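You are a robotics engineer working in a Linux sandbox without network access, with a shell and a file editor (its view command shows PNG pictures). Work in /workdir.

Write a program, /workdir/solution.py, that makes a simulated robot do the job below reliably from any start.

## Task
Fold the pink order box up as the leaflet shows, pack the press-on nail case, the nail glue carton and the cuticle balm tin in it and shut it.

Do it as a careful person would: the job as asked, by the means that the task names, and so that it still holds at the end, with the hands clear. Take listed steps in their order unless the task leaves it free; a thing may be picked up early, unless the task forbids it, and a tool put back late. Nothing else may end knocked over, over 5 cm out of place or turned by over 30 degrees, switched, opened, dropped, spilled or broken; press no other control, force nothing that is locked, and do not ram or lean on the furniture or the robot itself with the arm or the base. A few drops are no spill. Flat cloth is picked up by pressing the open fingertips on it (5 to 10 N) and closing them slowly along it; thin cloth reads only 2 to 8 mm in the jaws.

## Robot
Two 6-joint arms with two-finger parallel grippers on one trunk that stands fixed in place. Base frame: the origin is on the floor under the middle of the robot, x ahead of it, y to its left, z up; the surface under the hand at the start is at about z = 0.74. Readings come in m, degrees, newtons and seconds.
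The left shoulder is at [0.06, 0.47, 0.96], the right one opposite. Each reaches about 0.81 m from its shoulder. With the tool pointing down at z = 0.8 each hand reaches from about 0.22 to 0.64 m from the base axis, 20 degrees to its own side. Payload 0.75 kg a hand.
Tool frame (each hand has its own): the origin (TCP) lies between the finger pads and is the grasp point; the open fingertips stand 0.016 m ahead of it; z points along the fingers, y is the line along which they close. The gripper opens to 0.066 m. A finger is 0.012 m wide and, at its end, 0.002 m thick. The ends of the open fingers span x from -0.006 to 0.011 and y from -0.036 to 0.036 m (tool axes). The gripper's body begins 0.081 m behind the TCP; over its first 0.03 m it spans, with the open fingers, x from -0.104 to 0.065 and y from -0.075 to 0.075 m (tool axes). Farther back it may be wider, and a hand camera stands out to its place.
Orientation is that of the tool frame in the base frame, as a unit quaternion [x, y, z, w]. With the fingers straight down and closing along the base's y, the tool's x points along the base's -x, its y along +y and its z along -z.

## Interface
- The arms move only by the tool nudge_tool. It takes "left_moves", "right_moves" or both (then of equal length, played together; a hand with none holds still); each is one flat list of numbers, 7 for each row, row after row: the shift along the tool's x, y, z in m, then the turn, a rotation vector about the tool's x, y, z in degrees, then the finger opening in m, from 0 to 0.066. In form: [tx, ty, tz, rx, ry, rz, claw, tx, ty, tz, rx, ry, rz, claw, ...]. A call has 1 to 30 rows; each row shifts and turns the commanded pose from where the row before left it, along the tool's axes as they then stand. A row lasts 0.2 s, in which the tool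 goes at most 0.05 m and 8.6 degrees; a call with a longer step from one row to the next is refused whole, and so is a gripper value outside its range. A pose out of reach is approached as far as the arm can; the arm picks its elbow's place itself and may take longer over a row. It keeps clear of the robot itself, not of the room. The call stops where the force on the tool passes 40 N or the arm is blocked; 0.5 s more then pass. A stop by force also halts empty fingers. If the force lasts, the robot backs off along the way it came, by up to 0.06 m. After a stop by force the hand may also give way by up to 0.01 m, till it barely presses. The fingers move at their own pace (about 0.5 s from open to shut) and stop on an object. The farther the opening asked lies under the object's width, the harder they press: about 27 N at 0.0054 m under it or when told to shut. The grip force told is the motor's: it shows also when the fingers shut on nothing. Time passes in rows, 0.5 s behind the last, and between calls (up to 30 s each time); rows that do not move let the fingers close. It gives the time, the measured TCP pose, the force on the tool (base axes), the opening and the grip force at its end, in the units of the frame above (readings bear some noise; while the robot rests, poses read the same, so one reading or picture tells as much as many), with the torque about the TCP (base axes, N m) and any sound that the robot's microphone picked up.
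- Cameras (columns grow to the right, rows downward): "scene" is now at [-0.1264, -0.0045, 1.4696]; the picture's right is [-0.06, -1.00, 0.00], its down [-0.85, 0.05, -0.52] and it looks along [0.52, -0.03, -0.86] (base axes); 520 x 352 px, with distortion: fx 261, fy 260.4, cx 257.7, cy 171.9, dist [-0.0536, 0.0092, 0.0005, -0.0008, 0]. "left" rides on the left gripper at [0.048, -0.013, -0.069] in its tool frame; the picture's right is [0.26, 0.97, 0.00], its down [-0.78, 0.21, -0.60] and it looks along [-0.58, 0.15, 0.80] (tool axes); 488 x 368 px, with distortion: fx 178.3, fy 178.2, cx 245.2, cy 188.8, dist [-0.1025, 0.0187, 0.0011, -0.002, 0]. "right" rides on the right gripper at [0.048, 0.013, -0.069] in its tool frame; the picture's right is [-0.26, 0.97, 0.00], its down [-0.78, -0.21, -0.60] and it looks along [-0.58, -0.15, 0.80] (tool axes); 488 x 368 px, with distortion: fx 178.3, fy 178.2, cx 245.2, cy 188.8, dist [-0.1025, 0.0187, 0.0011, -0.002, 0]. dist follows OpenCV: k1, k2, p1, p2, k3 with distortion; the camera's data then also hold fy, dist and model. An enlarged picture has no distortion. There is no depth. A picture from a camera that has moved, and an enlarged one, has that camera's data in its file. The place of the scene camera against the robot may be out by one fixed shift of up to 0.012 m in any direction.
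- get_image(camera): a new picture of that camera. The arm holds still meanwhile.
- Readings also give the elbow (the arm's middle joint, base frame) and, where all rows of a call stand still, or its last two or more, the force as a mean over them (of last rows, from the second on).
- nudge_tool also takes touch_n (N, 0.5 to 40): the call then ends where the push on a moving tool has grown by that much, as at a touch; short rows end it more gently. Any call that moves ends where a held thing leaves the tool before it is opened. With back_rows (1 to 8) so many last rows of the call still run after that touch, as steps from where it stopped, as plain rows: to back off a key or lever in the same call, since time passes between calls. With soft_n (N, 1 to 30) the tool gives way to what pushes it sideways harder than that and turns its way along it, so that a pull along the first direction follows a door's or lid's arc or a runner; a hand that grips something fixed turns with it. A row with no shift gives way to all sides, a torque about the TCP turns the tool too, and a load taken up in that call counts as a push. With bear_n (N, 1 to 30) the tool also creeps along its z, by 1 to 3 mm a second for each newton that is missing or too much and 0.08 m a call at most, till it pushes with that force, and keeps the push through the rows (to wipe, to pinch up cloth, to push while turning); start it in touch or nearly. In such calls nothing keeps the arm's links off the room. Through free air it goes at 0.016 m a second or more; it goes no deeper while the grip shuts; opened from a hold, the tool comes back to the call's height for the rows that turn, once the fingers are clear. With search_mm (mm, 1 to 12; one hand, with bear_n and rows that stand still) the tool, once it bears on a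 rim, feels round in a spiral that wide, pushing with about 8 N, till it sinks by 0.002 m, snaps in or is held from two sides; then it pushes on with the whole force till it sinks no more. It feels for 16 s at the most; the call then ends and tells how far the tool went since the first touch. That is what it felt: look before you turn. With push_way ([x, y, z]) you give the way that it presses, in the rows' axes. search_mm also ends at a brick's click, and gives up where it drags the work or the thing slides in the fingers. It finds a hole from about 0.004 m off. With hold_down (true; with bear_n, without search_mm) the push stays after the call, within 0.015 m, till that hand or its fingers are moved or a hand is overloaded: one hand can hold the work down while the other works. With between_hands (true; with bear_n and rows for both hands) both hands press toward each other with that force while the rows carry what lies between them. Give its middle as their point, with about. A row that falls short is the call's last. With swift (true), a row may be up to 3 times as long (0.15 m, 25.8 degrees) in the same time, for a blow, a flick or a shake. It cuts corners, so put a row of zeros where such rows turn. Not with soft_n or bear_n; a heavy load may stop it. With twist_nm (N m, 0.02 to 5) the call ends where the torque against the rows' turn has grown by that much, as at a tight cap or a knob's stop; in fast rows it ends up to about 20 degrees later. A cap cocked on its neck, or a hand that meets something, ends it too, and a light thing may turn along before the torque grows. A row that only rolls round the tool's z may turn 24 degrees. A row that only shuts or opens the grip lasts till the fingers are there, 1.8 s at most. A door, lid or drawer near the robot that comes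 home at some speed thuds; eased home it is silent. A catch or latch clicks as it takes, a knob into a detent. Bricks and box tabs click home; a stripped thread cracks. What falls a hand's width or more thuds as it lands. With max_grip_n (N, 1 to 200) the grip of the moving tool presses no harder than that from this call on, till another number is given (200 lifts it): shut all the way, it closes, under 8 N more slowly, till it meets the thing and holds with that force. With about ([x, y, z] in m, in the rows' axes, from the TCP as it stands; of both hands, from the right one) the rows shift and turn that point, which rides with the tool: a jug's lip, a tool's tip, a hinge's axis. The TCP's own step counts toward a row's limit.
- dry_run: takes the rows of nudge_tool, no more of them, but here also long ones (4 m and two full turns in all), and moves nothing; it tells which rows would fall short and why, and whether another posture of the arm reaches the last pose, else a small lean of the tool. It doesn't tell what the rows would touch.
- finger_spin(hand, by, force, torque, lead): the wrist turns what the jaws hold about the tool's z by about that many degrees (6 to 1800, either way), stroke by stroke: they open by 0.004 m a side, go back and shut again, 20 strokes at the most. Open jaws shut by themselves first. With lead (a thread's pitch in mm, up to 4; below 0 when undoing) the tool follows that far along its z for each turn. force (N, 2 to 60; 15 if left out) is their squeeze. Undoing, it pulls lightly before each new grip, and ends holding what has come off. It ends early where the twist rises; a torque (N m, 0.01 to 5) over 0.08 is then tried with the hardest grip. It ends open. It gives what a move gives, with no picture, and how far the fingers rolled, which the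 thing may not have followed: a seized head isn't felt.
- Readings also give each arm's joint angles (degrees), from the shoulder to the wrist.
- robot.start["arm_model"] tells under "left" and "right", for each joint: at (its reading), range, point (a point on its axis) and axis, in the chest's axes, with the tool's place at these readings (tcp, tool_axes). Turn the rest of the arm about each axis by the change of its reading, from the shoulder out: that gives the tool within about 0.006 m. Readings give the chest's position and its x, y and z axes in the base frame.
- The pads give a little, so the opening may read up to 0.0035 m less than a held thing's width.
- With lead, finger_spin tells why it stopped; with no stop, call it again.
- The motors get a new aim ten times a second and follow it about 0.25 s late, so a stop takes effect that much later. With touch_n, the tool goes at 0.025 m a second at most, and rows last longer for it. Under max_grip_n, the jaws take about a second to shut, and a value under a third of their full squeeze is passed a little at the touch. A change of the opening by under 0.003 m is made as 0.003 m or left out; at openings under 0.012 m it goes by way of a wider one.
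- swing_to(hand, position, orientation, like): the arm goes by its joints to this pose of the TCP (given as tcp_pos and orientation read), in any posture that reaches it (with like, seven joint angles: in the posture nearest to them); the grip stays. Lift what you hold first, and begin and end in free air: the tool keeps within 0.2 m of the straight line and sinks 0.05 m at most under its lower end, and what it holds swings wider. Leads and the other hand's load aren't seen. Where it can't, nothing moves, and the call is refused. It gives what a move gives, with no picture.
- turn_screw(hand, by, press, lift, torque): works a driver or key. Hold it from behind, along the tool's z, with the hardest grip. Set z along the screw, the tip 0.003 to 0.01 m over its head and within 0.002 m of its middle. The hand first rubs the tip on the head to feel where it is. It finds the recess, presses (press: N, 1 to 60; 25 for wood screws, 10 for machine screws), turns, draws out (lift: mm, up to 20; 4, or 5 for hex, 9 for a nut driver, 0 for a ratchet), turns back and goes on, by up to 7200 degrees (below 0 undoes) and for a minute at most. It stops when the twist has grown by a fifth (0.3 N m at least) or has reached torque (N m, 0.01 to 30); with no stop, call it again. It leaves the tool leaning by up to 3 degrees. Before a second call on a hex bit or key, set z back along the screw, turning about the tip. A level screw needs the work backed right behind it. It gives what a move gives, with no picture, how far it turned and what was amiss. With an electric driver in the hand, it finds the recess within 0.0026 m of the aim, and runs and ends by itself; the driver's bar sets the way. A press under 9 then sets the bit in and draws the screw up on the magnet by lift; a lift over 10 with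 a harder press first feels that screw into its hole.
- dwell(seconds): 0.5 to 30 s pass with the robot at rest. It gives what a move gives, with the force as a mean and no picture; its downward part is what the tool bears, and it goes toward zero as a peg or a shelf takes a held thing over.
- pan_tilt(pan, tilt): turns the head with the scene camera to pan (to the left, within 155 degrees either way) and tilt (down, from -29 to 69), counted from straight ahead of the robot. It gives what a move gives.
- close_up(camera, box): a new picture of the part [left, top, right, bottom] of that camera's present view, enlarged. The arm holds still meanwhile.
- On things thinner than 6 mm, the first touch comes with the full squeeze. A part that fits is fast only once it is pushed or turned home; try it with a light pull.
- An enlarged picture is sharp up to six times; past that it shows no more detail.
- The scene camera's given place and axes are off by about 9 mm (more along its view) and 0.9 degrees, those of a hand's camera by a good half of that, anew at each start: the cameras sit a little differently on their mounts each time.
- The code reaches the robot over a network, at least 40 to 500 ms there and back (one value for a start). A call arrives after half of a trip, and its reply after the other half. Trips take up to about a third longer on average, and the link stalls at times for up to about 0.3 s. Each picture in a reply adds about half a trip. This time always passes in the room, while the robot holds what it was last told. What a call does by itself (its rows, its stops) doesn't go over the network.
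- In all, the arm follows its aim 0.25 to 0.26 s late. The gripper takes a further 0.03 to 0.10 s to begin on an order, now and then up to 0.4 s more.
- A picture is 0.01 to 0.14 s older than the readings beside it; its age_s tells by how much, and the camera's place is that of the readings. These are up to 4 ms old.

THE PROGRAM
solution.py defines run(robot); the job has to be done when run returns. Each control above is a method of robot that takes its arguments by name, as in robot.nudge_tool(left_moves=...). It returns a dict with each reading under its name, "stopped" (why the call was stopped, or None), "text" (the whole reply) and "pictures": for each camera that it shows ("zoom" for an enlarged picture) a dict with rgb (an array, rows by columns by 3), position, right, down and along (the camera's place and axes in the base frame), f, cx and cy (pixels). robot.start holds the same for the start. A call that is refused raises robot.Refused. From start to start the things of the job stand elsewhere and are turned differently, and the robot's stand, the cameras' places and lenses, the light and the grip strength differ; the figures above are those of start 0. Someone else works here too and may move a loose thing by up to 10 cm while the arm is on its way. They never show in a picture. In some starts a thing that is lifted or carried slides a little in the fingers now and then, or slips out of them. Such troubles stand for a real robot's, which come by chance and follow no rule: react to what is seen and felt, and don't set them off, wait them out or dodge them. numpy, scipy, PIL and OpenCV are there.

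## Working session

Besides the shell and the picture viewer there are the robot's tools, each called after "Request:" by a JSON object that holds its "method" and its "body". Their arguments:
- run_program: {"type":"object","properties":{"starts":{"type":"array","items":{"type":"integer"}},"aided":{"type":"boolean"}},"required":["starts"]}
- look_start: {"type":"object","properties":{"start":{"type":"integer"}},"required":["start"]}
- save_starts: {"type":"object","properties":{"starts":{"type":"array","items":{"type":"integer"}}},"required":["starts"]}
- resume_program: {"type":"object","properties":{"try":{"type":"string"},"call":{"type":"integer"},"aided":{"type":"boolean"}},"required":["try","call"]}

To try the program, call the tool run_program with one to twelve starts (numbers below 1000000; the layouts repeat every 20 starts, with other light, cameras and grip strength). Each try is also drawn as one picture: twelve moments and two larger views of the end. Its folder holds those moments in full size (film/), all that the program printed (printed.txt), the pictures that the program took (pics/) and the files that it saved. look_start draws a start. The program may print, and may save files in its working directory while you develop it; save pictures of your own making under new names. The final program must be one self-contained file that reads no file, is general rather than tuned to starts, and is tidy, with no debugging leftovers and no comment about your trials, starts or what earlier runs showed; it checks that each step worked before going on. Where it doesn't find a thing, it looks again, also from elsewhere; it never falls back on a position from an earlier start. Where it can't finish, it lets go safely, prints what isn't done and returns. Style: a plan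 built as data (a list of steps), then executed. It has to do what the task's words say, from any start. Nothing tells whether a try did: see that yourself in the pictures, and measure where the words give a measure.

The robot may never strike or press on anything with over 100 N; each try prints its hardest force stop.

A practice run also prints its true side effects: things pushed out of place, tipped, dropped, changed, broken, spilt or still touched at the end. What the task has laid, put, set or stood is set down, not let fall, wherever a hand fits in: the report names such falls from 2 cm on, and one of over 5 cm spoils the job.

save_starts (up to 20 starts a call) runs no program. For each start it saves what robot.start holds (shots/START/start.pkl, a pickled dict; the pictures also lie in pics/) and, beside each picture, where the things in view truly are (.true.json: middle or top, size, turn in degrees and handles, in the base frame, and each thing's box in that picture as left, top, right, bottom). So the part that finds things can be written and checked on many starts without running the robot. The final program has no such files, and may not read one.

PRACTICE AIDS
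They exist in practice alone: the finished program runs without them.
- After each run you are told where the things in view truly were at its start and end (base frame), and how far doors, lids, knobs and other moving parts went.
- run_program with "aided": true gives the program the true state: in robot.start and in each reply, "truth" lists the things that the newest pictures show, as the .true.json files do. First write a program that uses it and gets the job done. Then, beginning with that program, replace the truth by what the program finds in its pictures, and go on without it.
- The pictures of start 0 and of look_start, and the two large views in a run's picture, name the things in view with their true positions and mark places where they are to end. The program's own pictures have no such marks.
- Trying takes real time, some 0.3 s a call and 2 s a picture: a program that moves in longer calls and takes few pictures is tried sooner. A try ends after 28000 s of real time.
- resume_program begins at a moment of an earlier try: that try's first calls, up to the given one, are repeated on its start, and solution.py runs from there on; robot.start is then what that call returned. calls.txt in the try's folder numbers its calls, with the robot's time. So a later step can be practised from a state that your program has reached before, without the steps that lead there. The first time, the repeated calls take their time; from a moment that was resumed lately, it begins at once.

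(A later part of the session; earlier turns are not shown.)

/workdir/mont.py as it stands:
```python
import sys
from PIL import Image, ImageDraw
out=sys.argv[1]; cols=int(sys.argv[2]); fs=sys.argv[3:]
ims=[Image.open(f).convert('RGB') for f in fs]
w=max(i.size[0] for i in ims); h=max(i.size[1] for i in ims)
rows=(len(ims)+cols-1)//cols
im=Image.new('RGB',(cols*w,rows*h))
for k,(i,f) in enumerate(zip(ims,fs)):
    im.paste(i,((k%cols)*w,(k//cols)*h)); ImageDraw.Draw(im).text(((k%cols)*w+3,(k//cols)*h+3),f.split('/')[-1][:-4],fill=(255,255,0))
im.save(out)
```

```bash
cd /workdir && P=runs/122_start76/pics; python3 mont.py v/m.png 3 runs/122_start79/pics/981_zoom.png $P/1199_zoom.png $P/1222_zoom.png $P/1225_zoom.png $P/1241_zoom.png $P/1256_zoom.png $P/1271_zoom.png $P/1278_zoom.png $P/1331_zoom.png; cat src/70_planning.py | sed -n 1,125p
```

```text
# ---------------------------------------------------------------- planning

Choice = namedtuple("Choice", "margin worker holder style flip hold")
Transfer = namedtuple("Transfer", "arm flip grip route")
NO_CHOICE = Choice(-99.0, None, None, None, None, None)
ENOUGH = 16.0


def reach_margin(arm, tools, spin=True):
    """How far (a degree counting as 2 mm) the arm stays from its limits along each row of tool poses."""
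    q = arm.joints_for(tools)
    jump = np.abs(np.diff(q, axis=-2)).max((-1, -2), initial=0)
    return 2 * arm.slack(q, spin).min(-1) - 99 * (jump > 130)


def spot_of(hold):
    return hold and tuple(np.round(hold.frame[:2, 3] / 10))


class Options:
    """The styles of a task and the holds that go with them, rated for any place of the box.

    A margin is the least room, in millimetres, that is left to anything that must not be met."""

    def __init__(self, task):
        self.task, self.job = task, task.job
        ways = {style: task.way(*style) for style in task.styles}
        self.variants = [(style, flip) for style in task.styles for flip in (0, 1)]
        self.tools = np.array([[w.frame @ FLIPS[flip] for w in ways[style]] for style, flip in self.variants])
        self.openings = [w.opening for w in ways[task.styles[0]]]
        self.pushes = np.array([w.push for w in ways[task.styles[0]]])
        shapes = [raised_points({**task.angles, **w.angles}) for w in ways[task.styles[0]]]
        gaps = [hand_gap(self.tools[:, k], shape) - 3 + task.allowance for k, shape in enumerate(shapes)]
        if task.among_walls:
            gaps += [10 + 2 * hand_gap(self.tools[:, k], shape, self.openings[k]) for k, shape in enumerate(shapes)]
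        self.fetches = np.array([[w.frame @ FLIPS[flip] for w in task.fetch(*style)] for style, flip in self.variants])
        self.fit = {arm: np.min(gaps, 0) for arm in self.job.rig.arms.values()}
        for arm in self.fit if self.fetches.size else ():
            self.fit[arm] = np.min([self.fit[arm], reach_margin(arm, self.fetches), self.job.ground.hand_room(self.fetches).min(1)], 0)
        swept = np.unique(np.round(np.vstack(shapes + [raised_points(task.angles)]) / 8), axis=0) * 8
        self.outline = np.vstack([edge_points(task.angles), swept[::5]])
        self.costs = np.array([0.15 * abs(style[0]) for style, _ in self.variants])
        if task.holds is not None:
            self.rate_holds(np.vstack(shapes), raised_points(task.angles), raised_points({**task.angles, **task.outcome}))

    def fetch_room(self, box):
        if not self.fetches.size:
            return 99.0
        opening = self.task.fetch(*self.task.styles[0])[0].opening
        return 14 + 2 * hand_gap(self.fetches, carry(box, raised_points(self.task.angles)), opening).min(1)

    def rate_holds(self, during, before, after):
        """Keep the holds that stay clear of the card, and find how far each is from the working hand."""
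        holds = self.task.holds @ FLIPS[0]
        if holds[0, 0, 2, 3] > WALL:
            during, before, after = (points[points[:, 2] > WALL + 5] for points in (during, before, after))
        during = during[np.unique(np.round(during / 10), axis=0, return_index=True)[1]]
        clear = np.minimum(hand_gap(holds, during, 0), hand_gap(raised(holds, 35), np.vstack([before, after]), 0))
        clear = np.minimum(4 + 1.5 * clear, carry(holds, BODY_CORNERS)[..., 2].min(-1) - 10)
        keep = clear.max(1) > min(8, clear.max() - 4)
        self.holds, self.pairs = holds[keep], []
        for tools in self.tools:
            points = np.vstack([carry(T, np.vstack([BODY_CORNERS, hand_points(opening)[::7]])) for T, opening in zip(tools, self.openings)])
            self.pairs.append(np.minimum(hand_gap(self.holds, points, 0) - 12, clear[keep]) + self.task.allowance)
        self.pairs = np.array(self.pairs)
        levers = self.tools[:, None, :, :3, 3] - carry(self.holds[:, 0], [TIP])
        twists = np.abs(np.cross(levers, self.pushes)[..., 2]).max(-1)
        tried = [self.job.attempts[self.task.name, spot_of(self.task_hold((k, 0)))] for k in range(len(self.holds))]
        self.hold_costs = (0.015 * twists + 2 * np.array(tried))[..., None] + 8 * (1 + self.holds[..., 2, 2])

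    def work_margins(self, arm, boxes):
        """For each frame of the box and each variant."""
        tools = boxes[:, None, None] @ self.tools
        margins = np.minimum(reach_margin(arm, tools), self.fit[arm])
        live = margins > -5
        tips = np.array([[TIP + side * (opening / 2 + 3) * Y for side in (-1, 1)] for opening in self.openings])
        tips = np.einsum("mnij,nkj->mnki", tools[live][..., :3, :3], tips) + tools[live][..., None, :3, 3]
        room = np.minimum(self.job.ground.hand_room(tools[live]), self.job.ground.gap(tips).min(-1) + 8)
        margins[live] = np.minimum(margins[live], room.min(-1))
        return margins

    def rough_margins(self, boxes):
        """For each frame of the box about the best margin, and no less."""
        best = np.full(len(boxes), -99.0)
        for worker, holder in itertools.permutations(self.job.rig.arms.values()):
            margins = self.work_margins(worker, boxes)
            live = margins.max(1) > -5
            if self.task.holds is not None and live.any():
                reach = reach_margin(holder, (boxes[live, None] @ self.holds[:, 0])[:, :, None], spin=False)
                margins[live] = np.minimum(margins[live], np.stack([np.minimum(reach, pair).max(1) for pair in self.pairs.max(2)], 1))
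            best = np.maximum(best, margins.max(1))
        return best

    def choose(self, place):
        """The best hand, style and hold while the box is at that place."""
        box, ground, ranked = on_table(place), self.job.ground, []
        room = np.minimum(8 + ground.box_room(box, self.outline[self.outline[:, 2] > 8]), self.fetch_room(box))
        for worker, holder in itertools.permutations(self.job.rig.arms.values()):
            work = np.minimum(self.work_margins(worker, box[None])[0], room)
            costs = self.costs + [2 * self.job.attempts[self.task.name, worker.name, variant] for variant in self.variants]
            if self.task.holds is None:
                ranked += [(min(margin, ENOUGH) + 0.05 * margin - cost, Choice(margin, worker, None, *variant, None))
                           for margin, cost, variant in zip(work, costs, self.variants)]
                continue
            holds = box @ self.holds
            hold = np.minimum(reach_margin(holder, np.stack([holds, raised(holds, 60)], 2)), ground.hand_room(holds))
            parts = np.broadcast_arrays(work[:, None, None], hold, self.pairs)
            least = np.min(parts, 0)
            merit = np.minimum(least, ENOUGH) + 0.04 * np.minimum(parts, 40).sum(0) - costs[:, None, None] - self.hold_costs
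            for k in np.argsort(-merit, axis=None)[:40:2]:
                v, *h = np.unravel_index(k, merit.shape)
                apart = self.arms_apart(worker, box @ self.tools[v], holder, holds[tuple(h)])
                margin = min(least.flat[k], apart - 8 + self.task.allowance)
                ranked.append((merit.flat[k] - min(least.flat[k], ENOUGH) + min(margin, ENOUGH),
                               Choice(margin, worker, holder, *self.variants[v], self.task_hold(h))))
        return max(ranked, key=lambda entry: entry[0])[1]

    def task_hold(self, index):
        return Waypoint(self.holds[tuple(index)] @ inverse(FLIPS[0]), 0.0)

    def arms_apart(self, worker, tools, holder, hold):
        """The least distance between the two arms, forearms included."""
        work_arm, hold_arm = worker.forearm(tools).reshape(-1, 3), holder.forearm(hold)
        hold_hand = carry(hold, hand_points(0))
        gaps = [hand_gap(T, hold_hand, opening) for T, opening in zip(tools, self.openings)]
```

View /workdir/v/m.png

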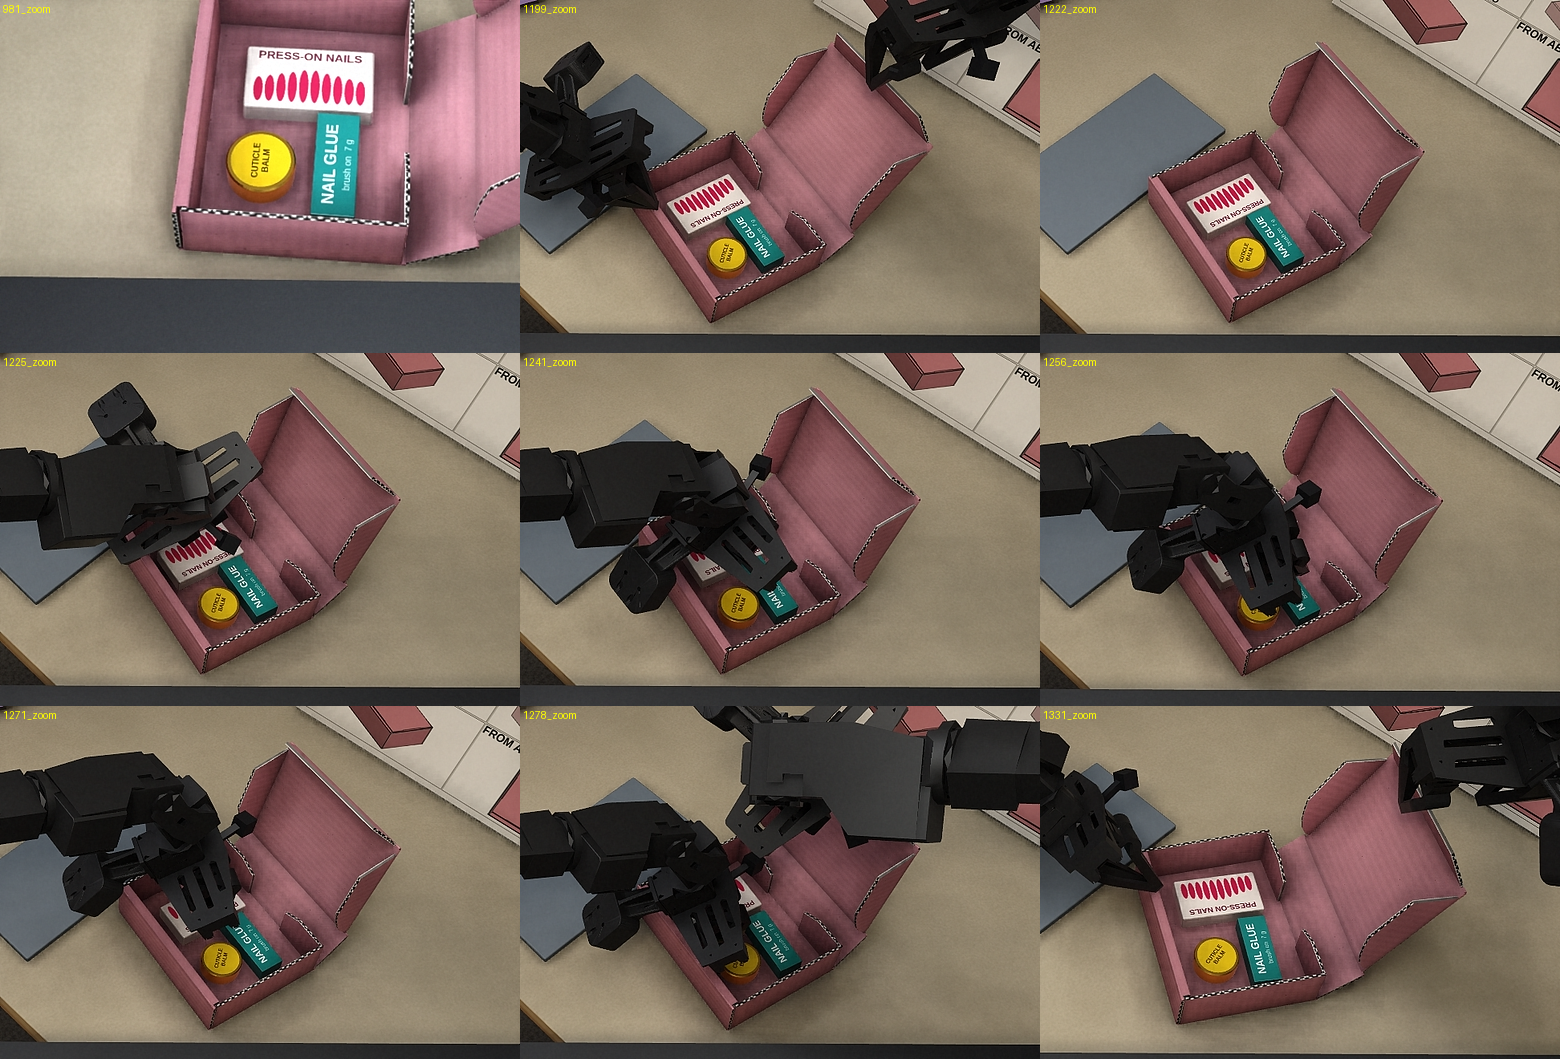

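```bash
cd /workdir && ls && wc -l src/* && cat src/65_tasks.py
```

```text
an1.py
an2.py
an3.py
an4.py
an5.py
an6.py
build.py
carve.py
dbg.py
dev
dg.py
e.py
e1.py
e_front.py
ed.py
fin.py
geo.py
ld.py
lg.py
maps.py
mk.py
mont.py
o1.txt
o2.txt
pics
pnp.pkl
q.py
q2.py
rect.py
runs
shots
sl.sh
solution.py
src
start0
t.py
t1.py
t10.py
t11.py
t12.py
t13.py
t14.py
t15.py
t2.py
t3.py
t4.py
t5.py
t6.py
t7.py
t8.py
t9.py
tb.pkl
tb.py
top.py
tops.py
tp.py
util.py
v
x1.py
x10.py
x11.py
x2.py
x3.py
x4.py
x5.py
x6.py
x7.py
x8.py
x9.py
xf.py
xw.py
   135 src/10_geometry.py
   185 src/20_arms.py
   118 src/30_box.py
   124 src/40_pictures.py
   112 src/45_room.py
   107 src/50_calibration.py
   168 src/55_tracking.py
    64 src/58_articles.py
   109 src/60_hands.py
   614 src/65_tasks.py
   204 src/70_planning.py
   263 src/80_job.py
    70 src/90_plan.py
  2273 total
# ---------------------------------------------------------------- tasks

PITCHES = (0, 8, -8, 16, -16, 24, -24)
SPINS = np.array([pose(R=rot_z(spin)) for spin in range(0, 360, 30)])


def holds_on_flat(spots):
    """Frames for shut fingers that press on flat card, as an array [spot and lean, spin]."""
    leans = [(0, 0)] + [(heading, lean) for lean in (14, 24, 32, 39) for heading in range(0, 360, 24)]
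    return np.array([pose([*spot, CARD], aim(*lean)) for spot in spots for lean in leans])[:, None] @ SPINS


def holds_on_front_wall():
    """Frames for shut fingers that press on the finished front wall from in front, their tips lying along it."""
    frames = [by_rear_finger(np.array([x, -63.0, 49.0]), aim(heading, lean, spin - heading + 90), 0).frame
              for x in (-30, 0, 30) for lean in (32, 38, 45) for heading in range(30, 151, 15)
              for spin in (-135, -112, -90, -68, -45, 45, 68, 90, 112, 135)]
    return np.reshape(frames, (-1, 10, 4, 4))


class Task:
    """One piece of work. Each of its styles is a tuple of arguments for way and perform, led by a pitch or tilt.

    way lists the key waypoints, from the first in free air to the last. chains names the creases that may change,
    outcome the angles that they should have afterwards, and felt those small ones that the hand can vouch for
    better than a picture. By the allowance the hands may come nearer than usual to the card and to each other."""

    styles, holds, hold_force, chains, outcome = [(pitch,) for pitch in PITCHES], None, 0.0, (), {}
    among_walls, allowance, hold_share, felt = False, 0.0, 0.5, {}

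    def __init__(self, name, job):
        self.name, self.job, self.angles = name, job, dict(job.angles)

    def way(self, *style):
        raise NotImplementedError

    def fetch(self, *style):
        """Waypoints in the robot's axes that come before the way."""
        return []

    def entry(self, *style):
        return self.way(*style)[0]

    def perform(self, hand, *style):
        raise NotImplementedError


class Hinge:
    """A panel that starts out flat, seen in the plane across its crease. The rear finger works on it from outside."""

    STIFFNESS = 4.0  # N mm a degree

    def __init__(self, name, at, heading, length, pitch):
        self.name, self.heading, self.length, self.pitch = name, heading, length, pitch
        self.out, self.at = rot_z(heading)[:, 0], np.array([*at, CARD / 2])

    def along(self, angle):
        return self.out * cos(angle) + UP * sin(angle)

    def resistance(self, angle, lever):
        return self.STIFFNESS * min(angle, 8.4 + 0.4 * angle) / lever * self.along(angle + 90)

    def beside(self):
        """The finger just above the table, outside the edge."""
        return by_rear_finger(self.at + (self.length + 7) * self.out + 1.2 * UP, jaws(self.heading + 180, 2.4, self.pitch), OPEN)

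    def on_edge(self, angle, squeeze):
        point = self.at + (self.length + 0.6) * self.along(angle) - 1.2 * self.along(angle + 90)
        push = self.resistance(angle, self.length) - squeeze * self.along(0.7 * angle)
        return by_rear_finger(point, jaws(self.heading + 180, np.interp(angle, [20, 45], [5, 9]), self.pitch), 58.0, push)

    def behind(self, angle, overlap=10.0):
        """The finger outside the panel, reaching that far below its edge."""
        roll = np.interp(angle, [20, 70], [2.4, 10])
        lean = min(roll + 5.7, 90 - angle)
        edge = self.at + self.length * self.along(angle) - 2 * self.along(angle + 90)
        point = edge - min(overlap, (edge[2] - 1.5) / max(cos(lean), 0.1)) * self.along(90 - lean)
        push = self.resistance(angle, self.length - np.interp(angle, [60, 85], [0, overlap]))
        return by_rear_finger(point, jaws(self.heading + 180, roll, self.pitch), np.interp(angle, [45, 90], [58, 36]),
                              push - np.interp(angle, [30, 60], [4, 1]) * self.along(angle), {self.name: angle})


def side_hinge(side, pitch, y=0.0):
    return Hinge(side + " side", (SIDES[side] * SIDE_X, y), 90 - 90 * SIDES[side], WALL, pitch)


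class LiftEdge(Task):
    """Press on a flat panel's cut edge and raise it by friction, until its crease leaves room for a finger under it.

    The very end of a finger slips easily. So the edge is first taken up a little and let go: it stays a millimetre
    above the table, and then bears on the finger's pad. The hold lies in line with the push, or the box would turn."""

    hold_force, TOP, STEP, SQUEEZE, hard_to_see = 16.0, 45, 7.0, 7.0, True

    def at(self, angle, squeeze, *style):
        """The rear finger on the edge."""
        raise NotImplementedError

    def outward(self, *style):
        return -unit(self.at(0, 0, *style).frame[:3, 1] * [1, 1, 0])

    def way(self, *style):
        out = self.outward(*style)
        beside = aside(self.at(0, 0, *style), 3 * out, opening=OPEN)
        return [aside(beside, 65 * UP), beside, aside(self.at(self.TOP, 0, *style), -16 * out), aside(beside, 75 * UP)]

    @staticmethod
    def touch(hand, flat, out, gap):
        """Land that far beside the edge and close in on it; tells how far from its expected place it was felt."""
        hand.go(aside(flat, gap * out, opening=OPEN, push=-11 * UP), speed=30, rest=2)
        hand.go(flat._replace(push=-3 * UP), speed=30, rest=2)
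        hand.go(flat._replace(push=-3 * UP - 6 * out), speed=30, rest=3)
        return -np.clip(hand.miss(flat) @ out, -5, 5) * out - np.clip(hand.miss(flat)[2], -4, 4) * UP

    @staticmethod
    def loosen(hand, flat, out):
        """Tip the hand about its front finger until the rear one has taken the edge up, and let go gently."""
        low, pivot = hand.rear_tip[2], carry(flat.frame, flat.opening / 2 * Y)
        for roll in steps(2.5, 9, 1):
            tipped = flat._replace(frame=about(pivot - 2 * UP, np.cross(out, UP), roll) @ raised(flat.frame, -2))
            hand.go(tipped._replace(push=-5 * UP - 6 * out), speed=30, rest=1)
            if hand.rear_tip[2] > low + 1.7:
                break
        hand.go(tipped._replace(push=-5 * UP - out), tipped._replace(opening=OPEN, push=-3 * UP), speed=30, rest=2)

    def perform(self, hand, *style):
        out, flat = self.outward(*style), self.at(0, 0, *style)
        hand.go(aside(self.way(*style)[1], 8 * UP), settle=True)
        flat = aside(flat, self.touch(hand, flat, out, 3))
        self.loosen(hand, flat, out)
        shift = flat.frame[:3, 3] + self.touch(hand, flat, out, 0) - self.at(0, 0, *style).frame[:3, 3]

        def at(angle, squeeze):
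            waypoint = self.at(angle, squeeze, *style)
            return aside(waypoint, shift, push=waypoint.push)

        if hand.lift(at, self.TOP, self.STEP, self.SQUEEZE):
            hand.rig.dwell(3)
            hand.go(at(0.8 * self.TOP, 2))
            self.felt = self.outcome if self.hard_to_see else {}
        hand.go(aside(at(0.55 * self.TOP, 0), 4 * out, opening=OPEN))


class LiftSide(LiftEdge):
    def __init__(self, job, side):
        super().__init__(side + " side's edge", job)
        self.side, self.outcome, self.chains = side, {side + " side": 17.0}, [{side + " side": (0, 110)}]
        self.holds = holds_on_flat(np.outer([15, -10, -35, -55], [SIDES[side], 0]))

    def at(self, angle, squeeze, pitch):
        return side_hinge(self.side, pitch).on_edge(angle, squeeze)


class RaiseSide(Task):
    """Push a side well past upright, so that it springs back to upright."""

    styles = [(pitch, y) for pitch in PITCHES for y in (-35, 0, 35)]
    holds, hold_force = holds_on_flat(grid([-30, 0, 30], [-48, -24, 24, 48])), 17.0

    def __init__(self, job, side):
        super().__init__(side + " side", job)
        self.side, ears = side, (side + " front ear", side + " back ear")
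        self.chains = [{self.name: (0, 110), ears[0]: (-50, 10)}, {ears[1]: (-50, 10)}]
        self.outcome = {self.name: 89.0, **dict.fromkeys(ears, -16.0)}
        self.first = self.angles[self.name] if self.angles[self.name] > 42 else min(self.angles[self.name], 17)
        self.top = job.overfold(self.name, 150, 90, 160)

    def way(self, *style):
        hinge = side_hinge(self.side, *style)
        start = hinge.beside() if self.first < 42 else aside(hinge.behind(self.first - 16), NONE)
        sweep = [hinge.behind(angle) for angle in np.linspace(max(self.first, 40), self.top, 4)]
        return [aside(start, 65 * UP), start, *sweep, aside(hinge.behind(72), 55 * UP, angles=self.outcome)]

    def perform(self, hand, *style):
        hinge = side_hinge(self.side, *style)
        hand.go(self.way(*style)[1], settle=True)
        hand.follow([hinge.behind(angle) for angle in steps(self.first, self.top, 10)])
        self.job.overfolded[self.name] = self.top
        hand.rig.dwell(30)
        hand.go(*(aside(hinge.behind(angle), NONE, opening=36.0) for angle in steps(self.top - 10, 72, 10)))


class Twist(Task):
    """Pinch a small panel, turn it well past square, and bring it back to square."""

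    def __init__(self, name, job, point, top, wait, posture):
        super().__init__(name, job)
        self.point, self.wait, self.posture = point, wait, posture
        self.top = 90 if self.angles[name] > 90 else job.overfold(name, top, 91, 166)
        self.outcome = {name: 90.0, **posture}

    def heading(self, tilt):
        raise NotImplementedError

    def at(self, angle, tilt, opening=0.0, back=0.0):
        return pinch({**self.angles, **self.posture, self.name: angle}, self.name, self.point, self.heading(tilt), opening, back)

    def start(self, tilt, back=0.0):
        return pinch(self.angles, self.name, self.point, self.heading(tilt), 28.0, back)

    def way(self, tilt):
        turn = [self.at(angle, tilt) for angle in np.linspace(self.angles[self.name], self.top, 7)]
        return [self.start(tilt, 45), *turn, self.at(90, tilt, 20.0, 45)]

    def perform(self, hand, tilt):
        hand.go(self.start(tilt, 20), settle=True)
        hand.go(self.start(tilt), rest=1)
        hand.take(0.8, 7)
        hand.go(*(self.at(angle, tilt) for angle in steps(self.angles[self.name], self.top, 5.5)), rest=1)
        hand.keep(0.5)
        self.job.overfolded[self.name] = self.top
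        hand.rig.dwell(self.wait)
        hand.go(*(self.at(angle, tilt) for angle in steps(self.top, 90, 5.5)), rest=1)
        hand.rig.grip(hand.arm, 20)


class TurnEar(Twist):
    styles = [(0,)]
    holds, hold_force = holds_on_flat(np.vstack([grid([-50, 0, 50], [-145, -35, 35, 150]), [(0, -95), (0, 95)]])), 12.0

    def __init__(self, job, side, end):
        self.sign, wall = SIDES[side], side + " side"
        point = (self.sign * (SIDE_X + 33), (EAR_Y + 40) * (1 if end == "back" else -1))
        super().__init__(f"{side} {end} ear", job, point, 157, 10, {wall: min(job.angles[wall], 89.0)})
        self.chains = [{wall: (75, 100), self.name: (-50, 125)}]

    def heading(self, tilt):
        return 90 + 90 * self.sign


class TurnWing(Twist):
    styles, allowance = [(27,), (33,)], 15.0
    holds, hold_force = holds_on_flat(grid([-40, 0, 40], [-25, 0, 20])), 12.0

    def __init__(self, job, side):
        self.sign = SIDES[side]
        super().__init__(side + " wing", job, (self.sign * (WING_X + 31), 206), 153, 30, {})
        self.chains = [LID_CHAIN, {self.name: (-20, 125)}]

    def heading(self, tilt):
        return -90 - self.sign * tilt


LID_CHAIN = {"back": (-3, 95), "lid": (-3, 100)}


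def front_rows(rows, pitch):
    """Waypoints from rows of the rear fingertip's y and z, the roll, the opening and the push along y and z."""
    return [by_rear_finger(np.array([0, y, z]), jaws(90, roll, pitch), opening, np.array([0, *(push or (0, 0))], float))
            for y, z, roll, opening, *push in rows]


class LiftFront(LiftEdge):
    holds, TOP, STEP, SQUEEZE = holds_on_flat(grid([-10, 0, 10], [-10, 10, 30])), 38, 3.5, 6.0
    chains, outcome = [{"front": (0, 70), "top": (0, 70)}], {"front": 9.0, "top": 5.0, "inner": 3.0}

    def at(self, angle, squeeze, pitch):
        return Hinge("front", (0, -WALL_Y), -90, -WALL_Y - INNER_EDGE_Y, pitch).on_edge(angle, squeeze)


class RaiseFront(Task):
    """Push the front wall up from under the inner wall's edge, and go on to crease the wall top.

    Of its two creases only the weaker would give, so the finger works close beside the one that is wanted."""

    holds, hold_force, ROLL, LEVER = holds_on_flat(grid([-20, 0, 20], [0, 20, 34])), 17.0, 30.0, 9.0
    chains, outcome = [{"front": (10, 92), "top": (0, 100)}], {"front": 51.0, "top": 60.0, "inner": 3.0}

    def under(self, front, pitch, load=1.0):
        shape = {"front": front, "top": self.angles["top"] + 4 * load, "inner": self.angles["inner"] + 3 * load}
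        slope, edge = sum(shape.values()), on_panel(shape, "inner", 0, INNER_EDGE_Y - 0.5, 0)
        lean, room = min(self.ROLL + 5.7, 90 - slope), on_panel(self.angles, "inner", 0, INNER_EDGE_Y, 0)[2] - 2.5
        overlap = np.interp(slope, [58, 85], [min(room / cos(self.ROLL + 5.7), 30), INNER_Y - INNER_EDGE_Y - self.LEVER])
        point, arm = edge + overlap * np.array([0, sin(lean), -cos(lean)]), edge - [0, -WALL_Y, CARD / 2]
        return by_rear_finger(point, jaws(90, self.ROLL, pitch), 60.0, 1.6 * load * unit(np.cross(arm, X)), shape)

    def over(self, top, pitch):
        shape = {"front": 90.5, "top": top, "inner": self.angles["inner"] + 8}
        _, inward, normal = panel_poses(shape)["inner"][:3, :3].T
        push = np.interp(top - self.angles["top"], [4, 16], [0.25, 1]) * (8 * normal - 2 * inward)
        return by_rear_finger(on_panel(shape, "inner", 0, INNER_Y - self.LEVER, -0.5), jaws(90, self.ROLL, pitch), 60.0, push, shape)

    def way(self, pitch):
        start = aside(self.under(self.angles["front"], pitch, 0), [0, -10, 1], angles={})
        rise = [self.under(front, pitch) for front in np.linspace(self.angles["front"], 90, 4)[1:]]
        return [aside(start, [0, -16, 60]), start, *rise, self.over(100, pitch), aside(self.over(20, pitch), [0, -45, 45], angles=self.outcome)]

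    def perform(self, hand, pitch):
        first = self.angles["front"]
        hand.go(aside(self.way(pitch)[1], -10 * Y), self.way(pitch)[1], settle=True)
< truncated lines 378-401 >
...rn]
        return front_rows([(rows[0][0] - 10, z, 32, OPEN) for z in (85, 50)] + rows, pitch)

    def way(self, pitch):
        roll = front_rows(self.ROLL[::3] + self.DIVE[1:], pitch)
        return [*self.rise(pitch)[::2], *roll, aside(roll[-1], 80 * UP, angles=self.outcome)]

    def perform(self, hand, pitch):
        rise = self.rise(pitch)
        hand.go(*rise[:3], settle=True)
        hand.go(*rise[3:], speed=40, rest=2)
        hand.go(*front_rows(self.ROLL[:1], pitch), rest=2)
        hand.go(*front_rows(self.ROLL[1:], pitch), speed=30)
        self.pinch_foot(hand, pitch)
        self.press(hand, pitch, self.draw_down(hand, pitch))
        if hand.rig.clicks:
            self.chains = []

    def pinch_foot(self, hand, pitch):
        """Slide the tabs along the floor to their slots."""
        for _ in range(4):
            hand.go(*front_rows(self.DIVE, pitch), speed=30, rest=2)
            hand.go(*front_rows([(-68.1, 4, 0, opening, 0, -2) for opening in (26, 21, 17, 13)], pitch), speed=12, rest=2)
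            hand.rig.grip(hand.arm, 0, max_grip_n=16)
            if hand.rig.grip(hand.arm, 0, max_grip_n=200) < 10:
                hand.rig.grip(hand.arm, 20)
                if hand.arm.squeeze < 2 or hand.rig.clicks:
                    return
        raise Trouble("the inner wall did not stay down")

    def draw_down(self, hand, pitch):
        """A light pinch keeps the tabs over their slots and draws them in; tells where the wall's outer face was felt."""
        low = front_rows([(-68.1, 4, 0, 13)], pitch)[0]
        hand.go(aside(low, 10 * UP, opening=20.0), speed=30, rest=2)
        hand.rig.grip(hand.arm, self.LIGHT_PINCH)
        hand.go(low._replace(opening=self.LIGHT_PINCH, push=-13 * UP), speed=20, rest=4)
        face = hand.rear_tip[1]
        hand.go(low._replace(opening=20.0), rest=3)
        return face

    @staticmethod
    def press(hand, pitch, face):
        hand.go(*front_rows([(face - 5, 12, 0, 20), (face - 5, 68, 0, 20)], pitch))
        for inward in (5.5, 7.5):
            on_top = front_rows([(face + inward, 50, 0, 0)], pitch)[0]
            hand.go(aside(on_top, 16 * UP), rest=3)
            hand.go(aside(on_top, 9 * UP), settle=True)
            for force in (5, 11, 17):
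                hand.go(on_top._replace(push=-force * UP), speed=30, rest=3)
            hand.go(on_top, aside(on_top, 20 * UP))
            if hand.rig.clicks:
                break


def lid_shape(turn, rest):
    """How back wall, lid and flap share a turn of the flap's edge, starting from their angles at rest."""
    shares = {"back": 0.535, "lid": 0.385, "flap": 0.08}
    first = sum(rest[name] for name in shares)
    return {name: share * turn + np.clip(1 - (turn - first) / 70, 0, 1) * (rest[name] - share * first) for name, share in shares.items()}


class LiftLid(LiftEdge):
    styles, TOP, STEP, SQUEEZE = [(pitch, x) for pitch in PITCHES for x in (-35, 0, 35)], 44, 4.0, 4.5
    holds, outcome = holds_on_flat(grid([-15, 15], [-20, 10, 40])), {"back": 2.0, "lid": 7.0}
    chains, hard_to_see = [LID_CHAIN, {"flap": (-5, 30)}], False

    def at(self, turn, squeeze, pitch, x):
        shape = lid_shape(turn, dict.fromkeys(self.angles, 0.0))
        edge = on_panel(shape, "flap", x, EDGE_Y + 0.6, 0.3)
        chord = unit(edge - [x, WALL_Y, CARD / 2])
        return by_rear_finger(edge, jaws(-90, 5, pitch), 58.0, min(0.02 * turn, 0.5) * np.cross(X, chord) - squeeze * chord, shape)


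class RaiseLid(Task):
    """Push the lid over the box from under the flap's edge, until it stays up by itself."""

    styles = LiftLid.styles
    holds, hold_force = holds_on_front_wall(), 9.0
    chains, outcome, TOP = LiftLid.chains, {"back": 26.0, "lid": 26.0, "flap": 1.0}, 126

    def at(self, turn, pitch, x):
        shape = lid_shape(turn, self.angles)
        edge = on_panel(shape, "flap", x, EDGE_Y + 0.6, 0.3)
        chord, roll = unit(edge - [x, WALL_Y, CARD / 2]), np.interp(turn, [15, 70], [26, 2.4])
        lean = min(roll + 5.7, 90 - turn)
        point = edge - min(24, (edge[2] - 2.5) / max(cos(lean), 0.1)) * np.array([0, sin(lean), cos(lean)])
        push = np.interp(turn, [0, 140], [0.3, 1.3]) * np.cross(X, chord) - np.interp(turn, [60, 80], [1.2, 0]) * chord
        return by_rear_finger(point, jaws(-90, roll, pitch), 62.0, push, shape)

    def way(self, *style):
        first = sum(self.angles[name] for name in self.outcome)
        sweep = [self.at(turn, *style) for turn in np.linspace(first, self.TOP, 6)]
        return [aside(sweep[0], [0, 25, 60]), aside(sweep[0], [0, 14, 2]), *sweep[1:],
                aside(self.at(42, *style), [0, 24, 55], angles=self.outcome)]

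    def perform(self, hand, *style):
        first = sum(self.angles[name] for name in self.outcome)
        hand.go(self.way(*style)[1], settle=True)
        hand.go(self.at(first, *style), speed=30, rest=1)
        hand.go(*(self.at(turn, *style) for turn in steps(first, self.TOP, 4)))
        hand.rig.dwell(20)
        hand.go(*(aside(self.at(turn, *style), NONE) for turn in steps(self.TOP - 8, 42, 9)), aside(self.at(42, *style), 20 * Y), speed=90)


class StandLid(Task):
    """Pinch the flap, pull the lid's crease straight and draw the back wall upright.

    Only if the back wall leads will the wings pass over the ears when the lid is shut."""

    styles, chains, outcome = LiftLid.styles, LiftLid.chains, {"back": 44.0, "lid": 17.0}
    holds, hold_force, PULL = holds_on_flat(grid([-40, 0, 40], [5, 25, 42])), 15.0, 5.0

    def course(self):
        """The stages, each with the angles of back wall, lid and flap and the seconds to stay there."""
        flap = self.angles["flap"]
        return [(self.angles["back"], 8, flap, 8), (86, 17, flap, 25), (46, 14, flap, 1)]

    def at(self, shape, pull, pitch, x, opening=0.0, back=0.0):
        angles = {**self.angles, **dict(zip(("back", "lid", "flap"), shape))}
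        grip = pinch(angles, "flap", (x, FLAP_Y + 22), pitch - 90, opening, back)
        return grip._replace(push=pull * panel_poses(angles)["lid"][:3, 1])

    def stages(self, step, *style):
        shapes = np.array([[self.angles[name] for name in ("back", "lid", "flap")]] + [stage[:3] for stage in self.course()])
        return [[self.at(first + t * (last - first), self.PULL, *style) for t in steps(0, 1, step)[1:]] for first, last in zip(shapes, shapes[1:])]

    def way(self, *style):
        first, last = [self.angles[name] for name in ("back", "lid", "flap")], self.course()[-1]
        return [self.at(first, 0, *style, 30.0, 50), self.at(first, 0, *style, 30.0), *sum(self.stages(0.34, *style), []),
                self.at(last, 0, *style, 30.0, 45)]

    def perform(self, hand, *style):
        hand.go(self.way(*style)[1], settle=True)
        hand.take(0.8, 7)
        for waypoints, (*_, wait) in zip(self.stages(0.2, *style), self.course()):
            hand.go(*waypoints, rest=1)
            hand.keep(0.5)
            hand.rig.dwell(wait)
        hand.go(aside(waypoints[-1], NONE), rest=1)
        hand.rig.grip(hand.arm, 30)


class BendFlap(StandLid):
    """Crease the flap only so far that it will spring against the front wall and keep the lid shut."""

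    chains, outcome, PULL = [LID_CHAIN, {"flap": (-5, 110)}], {"back": 38.0, "lid": 15.0, "flap": 56.0}, 4.0

    def course(self):
        wanted = self.outcome["flap"]
        return [(32, 8, 105, 3) if self.angles["flap"] < wanted - 6 else (36, 8, wanted - 4, 8), (42, 12, wanted, 1)]


class Pack(Task):
    """Take an article by its long sides and set it down in its place on the floor of the box."""

    among_walls, GRIP, CARRY_Z = True, 8.0, 66.0

    def __init__(self, job, article):
        super().__init__(article.name, job)
        self.article, self.found = article, job.found[article.name]
        turns = range(0, 180, 30) if article.length == article.width else [0]
        self.styles = [(pitch, turn, end) for pitch in (0, 12, -12, 22, -22, 30, -30) for turn in turns for end in (0, 180)]

    def grasp(self, place, floor, pitch, play):
        R = jaws(place[2] + 90, 0, pitch)
        return Waypoint(pose([*place[:2], floor + 4 + 5 * abs(sin(pitch))] + 4 * R[:, 2] * [1, 1, 0], R), min(OPEN, self.article.width + play))

    def fetch(self, pitch, turn, end):
        play = 12 if self.job.contains(self.found.place) else 22
        grasp = self.grasp(self.found.place + [0, 0, turn], TABLE_Z + self.found.floor, pitch, play)
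        return [aside(grasp, (self.CARRY_Z - self.found.floor) * UP), grasp]

    def way(self, pitch, turn, end):
        entry, put = (self.grasp(np.add(place, [0, 0, end]), CARD, pitch, 8) for place in (self.article.entry, self.article.slot))
        return [aside(entry, self.CARRY_Z * UP), aside(entry, 8 * UP), put, aside(put, self.CARRY_Z * UP)]

    def pick_up(self, *style):
        return [w._replace(frame=inverse(self.job.box) @ w.frame) for w in self.fetch(*style)]

    def entry(self, *style):
        return self.pick_up(*style)[0]

    @staticmethod
    def descend(hand, waypoint, tolerance):
        hand.go(waypoint, speed=40, rest=2)
        if hand.miss(waypoint)[2] < -tolerance:
            raise Trouble("something is in the way")

    def bring(self, hand, above, low, put):
        """Up from where the hand is, over, and down until the article stands."""
        here, least = inverse(self.job.box) @ hand.arm.target @ inverse(FLIPS[hand.flip]), hand.arm.gap - 5
        hand.go(Waypoint(raised(here, above.frame[2, 3] - here[2, 3]), 0.0), speed=80)
        hand.keep(least)
        hand.hop(above._replace(opening=0.0), grid([-0.5, 0.5], [-0.5, 0.5], [1]) * [self.article.length, self.article.width, 22])
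        hand.rig.settle(hand.arm)
        hand.keep(least)
        self.descend(hand, low._replace(opening=0.0), 7)
        hand.go(aside(put, 6 * UP, opening=0.0), speed=20, settle=True)
        hand.keep(least)
        self.descend(hand, aside(put, -1 * UP, opening=0.0, push=-1.5 * UP), 10)
        hand.go(aside(put, -1 * UP), rest=4)
        hand.rig.grip(hand.arm, put.opening, max_grip_n=200)

    def perform(self, hand, *style):
        over, grasp = self.pick_up(*style)
        now = self.job.locate(self.article, hidden=True)
        if now.score > 0.45 and np.linalg.norm(now.place[:2] - self.found.place[:2]) > 6:
            raise Trouble("it has been moved")
        hand.go(aside(grasp, 22 * UP), settle=True)
        self.descend(hand, grasp, 6)
        hand.rig.settle(hand.arm)
        hand.take(12, self.article.width + 6, self.GRIP)
        try:
            self.bring(hand, *self.way(*style)[:3])
        except Trouble:
            if hand.arm.gap > 12:
                self.bring(hand, over, aside(grasp, 8 * UP), grasp)
            raise


class ShutLid(Task):
    """Push the lid over with the rear finger, bend the flap in with the front one, and ease the lid home."""

    TUCK = [(149, 58), (151, 66), (152, 75), (153, 85), (154, 95), (155, 105), (157, 110), (159, 112), (162, 112), (165.5, 111)]
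    LOWER = [(167, -8, 0.5), (169, 0, 0.5), (172, 6, 0.5), (175, 10, 0.5)]
    styles, allowance = [(pitch, x) for pitch in PITCHES[:5] for x in (-25, 0, 25)], 8.0
    holds, hold_force, hold_share = RaiseLid.holds, 13.0, 0.1
    chains, outcome = [LID_CHAIN, {"flap": (-20, 110)}], {"back": 89.0, "lid": 90.0, "flap": 89.0}

    @staticmethod
    def shape(turn, flap):
        back = np.interp(turn, [0, 110, 130, 145, 180], [0, 70, 82, 87, 88])
        return {"back": back, "lid": turn - back, "flap": flap}

    def over(self, turn, pitch, x):
        """The front finger rises early, to pass over the flap's edge."""
        shape, roll = self.shape(turn, self.angles["flap"]), np.interp(turn, [20, 40, 70, 92, 124, 138, 147], [30, 14, 2.4, 2.4, 26, 30, 22])
        lean = min(roll + 5.7, 90 - turn)
        edge = on_panel(shape, "lid", x, FLAP_Y + 0.5, -0.5)
        point = edge - min(np.interp(turn, [124, 144], [24, 50]), edge[2] - 3) * np.array([0, sin(lean), cos(lean)])
        return by_rear_finger(point, jaws(-90, roll, pitch), OPEN, np.interp(turn, [60, 140], [0, 1]) * panel_poses(shape)["lid"][:3, 2], shape)

    def tuck(self, turn, flap, pitch, x):
        shape = self.shape(turn, flap)
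        on_lid = on_panel(shape, "lid", x, FLAP_Y - 49.5, -0.5)
        span = on_panel(shape, "flap", x, FLAP_Y + 27, -0.5) - on_lid
        R = jaws(-90, heading_of([-span[1], span[2]]), pitch)
        return by_rear_finger(on_lid, R, min(OPEN, np.linalg.norm(span) - 1.2), 0.074 * max(flap - 58, 0) * Y, shape)

    def lower(self, turn, roll, force, pitch, x):
        shape = self.shape(turn, 95)
        return by_rear_finger(on_panel(shape, "lid", x, FLAP_Y - 49.5, -0.5), jaws(-90, roll, pitch), 60.0, -force * UP, shape)

    def way(self, *style):
        first = min(self.angles["back"] + self.angles["lid"], 120)
        start, end = self.over(first, *style), self.lower(180, 10, 0, *style)
        rise = [self.over(turn, *style) for turn in np.linspace(first, 147, 8)[1:]]
        return [aside(start, [0, 20, 70], angles={}), aside(start, 16 * Y, angles={}), *rise,
                *(self.tuck(*row, *style) for row in self.TUCK[::3]), end, aside(end, 45 * UP)]

    @staticmethod
    def ease(hand, waypoints, each):
        for first in range(0, len(waypoints), each):
            *_, last = part = waypoints[first:first + each]
            hand.go(*part, speed=40, rest=1)
            if hand.miss(last) @ panel_poses(last.angles)["lid"][:3, 2] > 9:
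                raise Trouble("it jams")

    def press_home(self, hand, turn, *style):
        for force in steps(-0.5, 7, 0.75):
            home = self.lower(turn, 10, force, *style)
            self.ease(hand, [home], 1)
            if hand.miss(home)[2] > -0.8:
                break
        hand.rig.dwell(30)

    def perform(self, hand, *style):
        first = min(self.angles["back"] + self.angles["lid"], 120)
        hand.go(self.way(*style)[1], settle=True)
        self.ease(hand, [self.over(turn, *style) for turn in steps(first, 147, 4)], 3)
        tucks = [self.tuck(*row, *style) for row in self.TUCK]
        self.ease(hand, tucks, 2)
        hand.go(aside(tucks[-1], -3 * Y, opening=tucks[-1].opening + 6, push=-UP), speed=30)
        self.ease(hand, [self.lower(*row, *style) for row in self.LOWER], 1)
        self.press_home(hand, 179, *style)


class PressLid(ShutLid):
    """Press down a lid that stands ajar with its flap inside."""

    holds = None

    def way(self, *style):
        end = self.lower(180, 10, 0, *style)
        return [aside(end, 70 * UP, angles={}), end, aside(end, 45 * UP)]

    def perform(self, hand, *style):
        first = self.angles["back"] + self.angles["lid"]
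        hand.go(self.lower(first - 8, 10, 0, *style), settle=True)
        self.ease(hand, [self.lower(turn, 10, 0.5, *style) for turn in steps(first - 4, 176, 4)], 1)
        self.press_home(hand, 180 + min(self.job.attempts[self.name], 2), *style)
```

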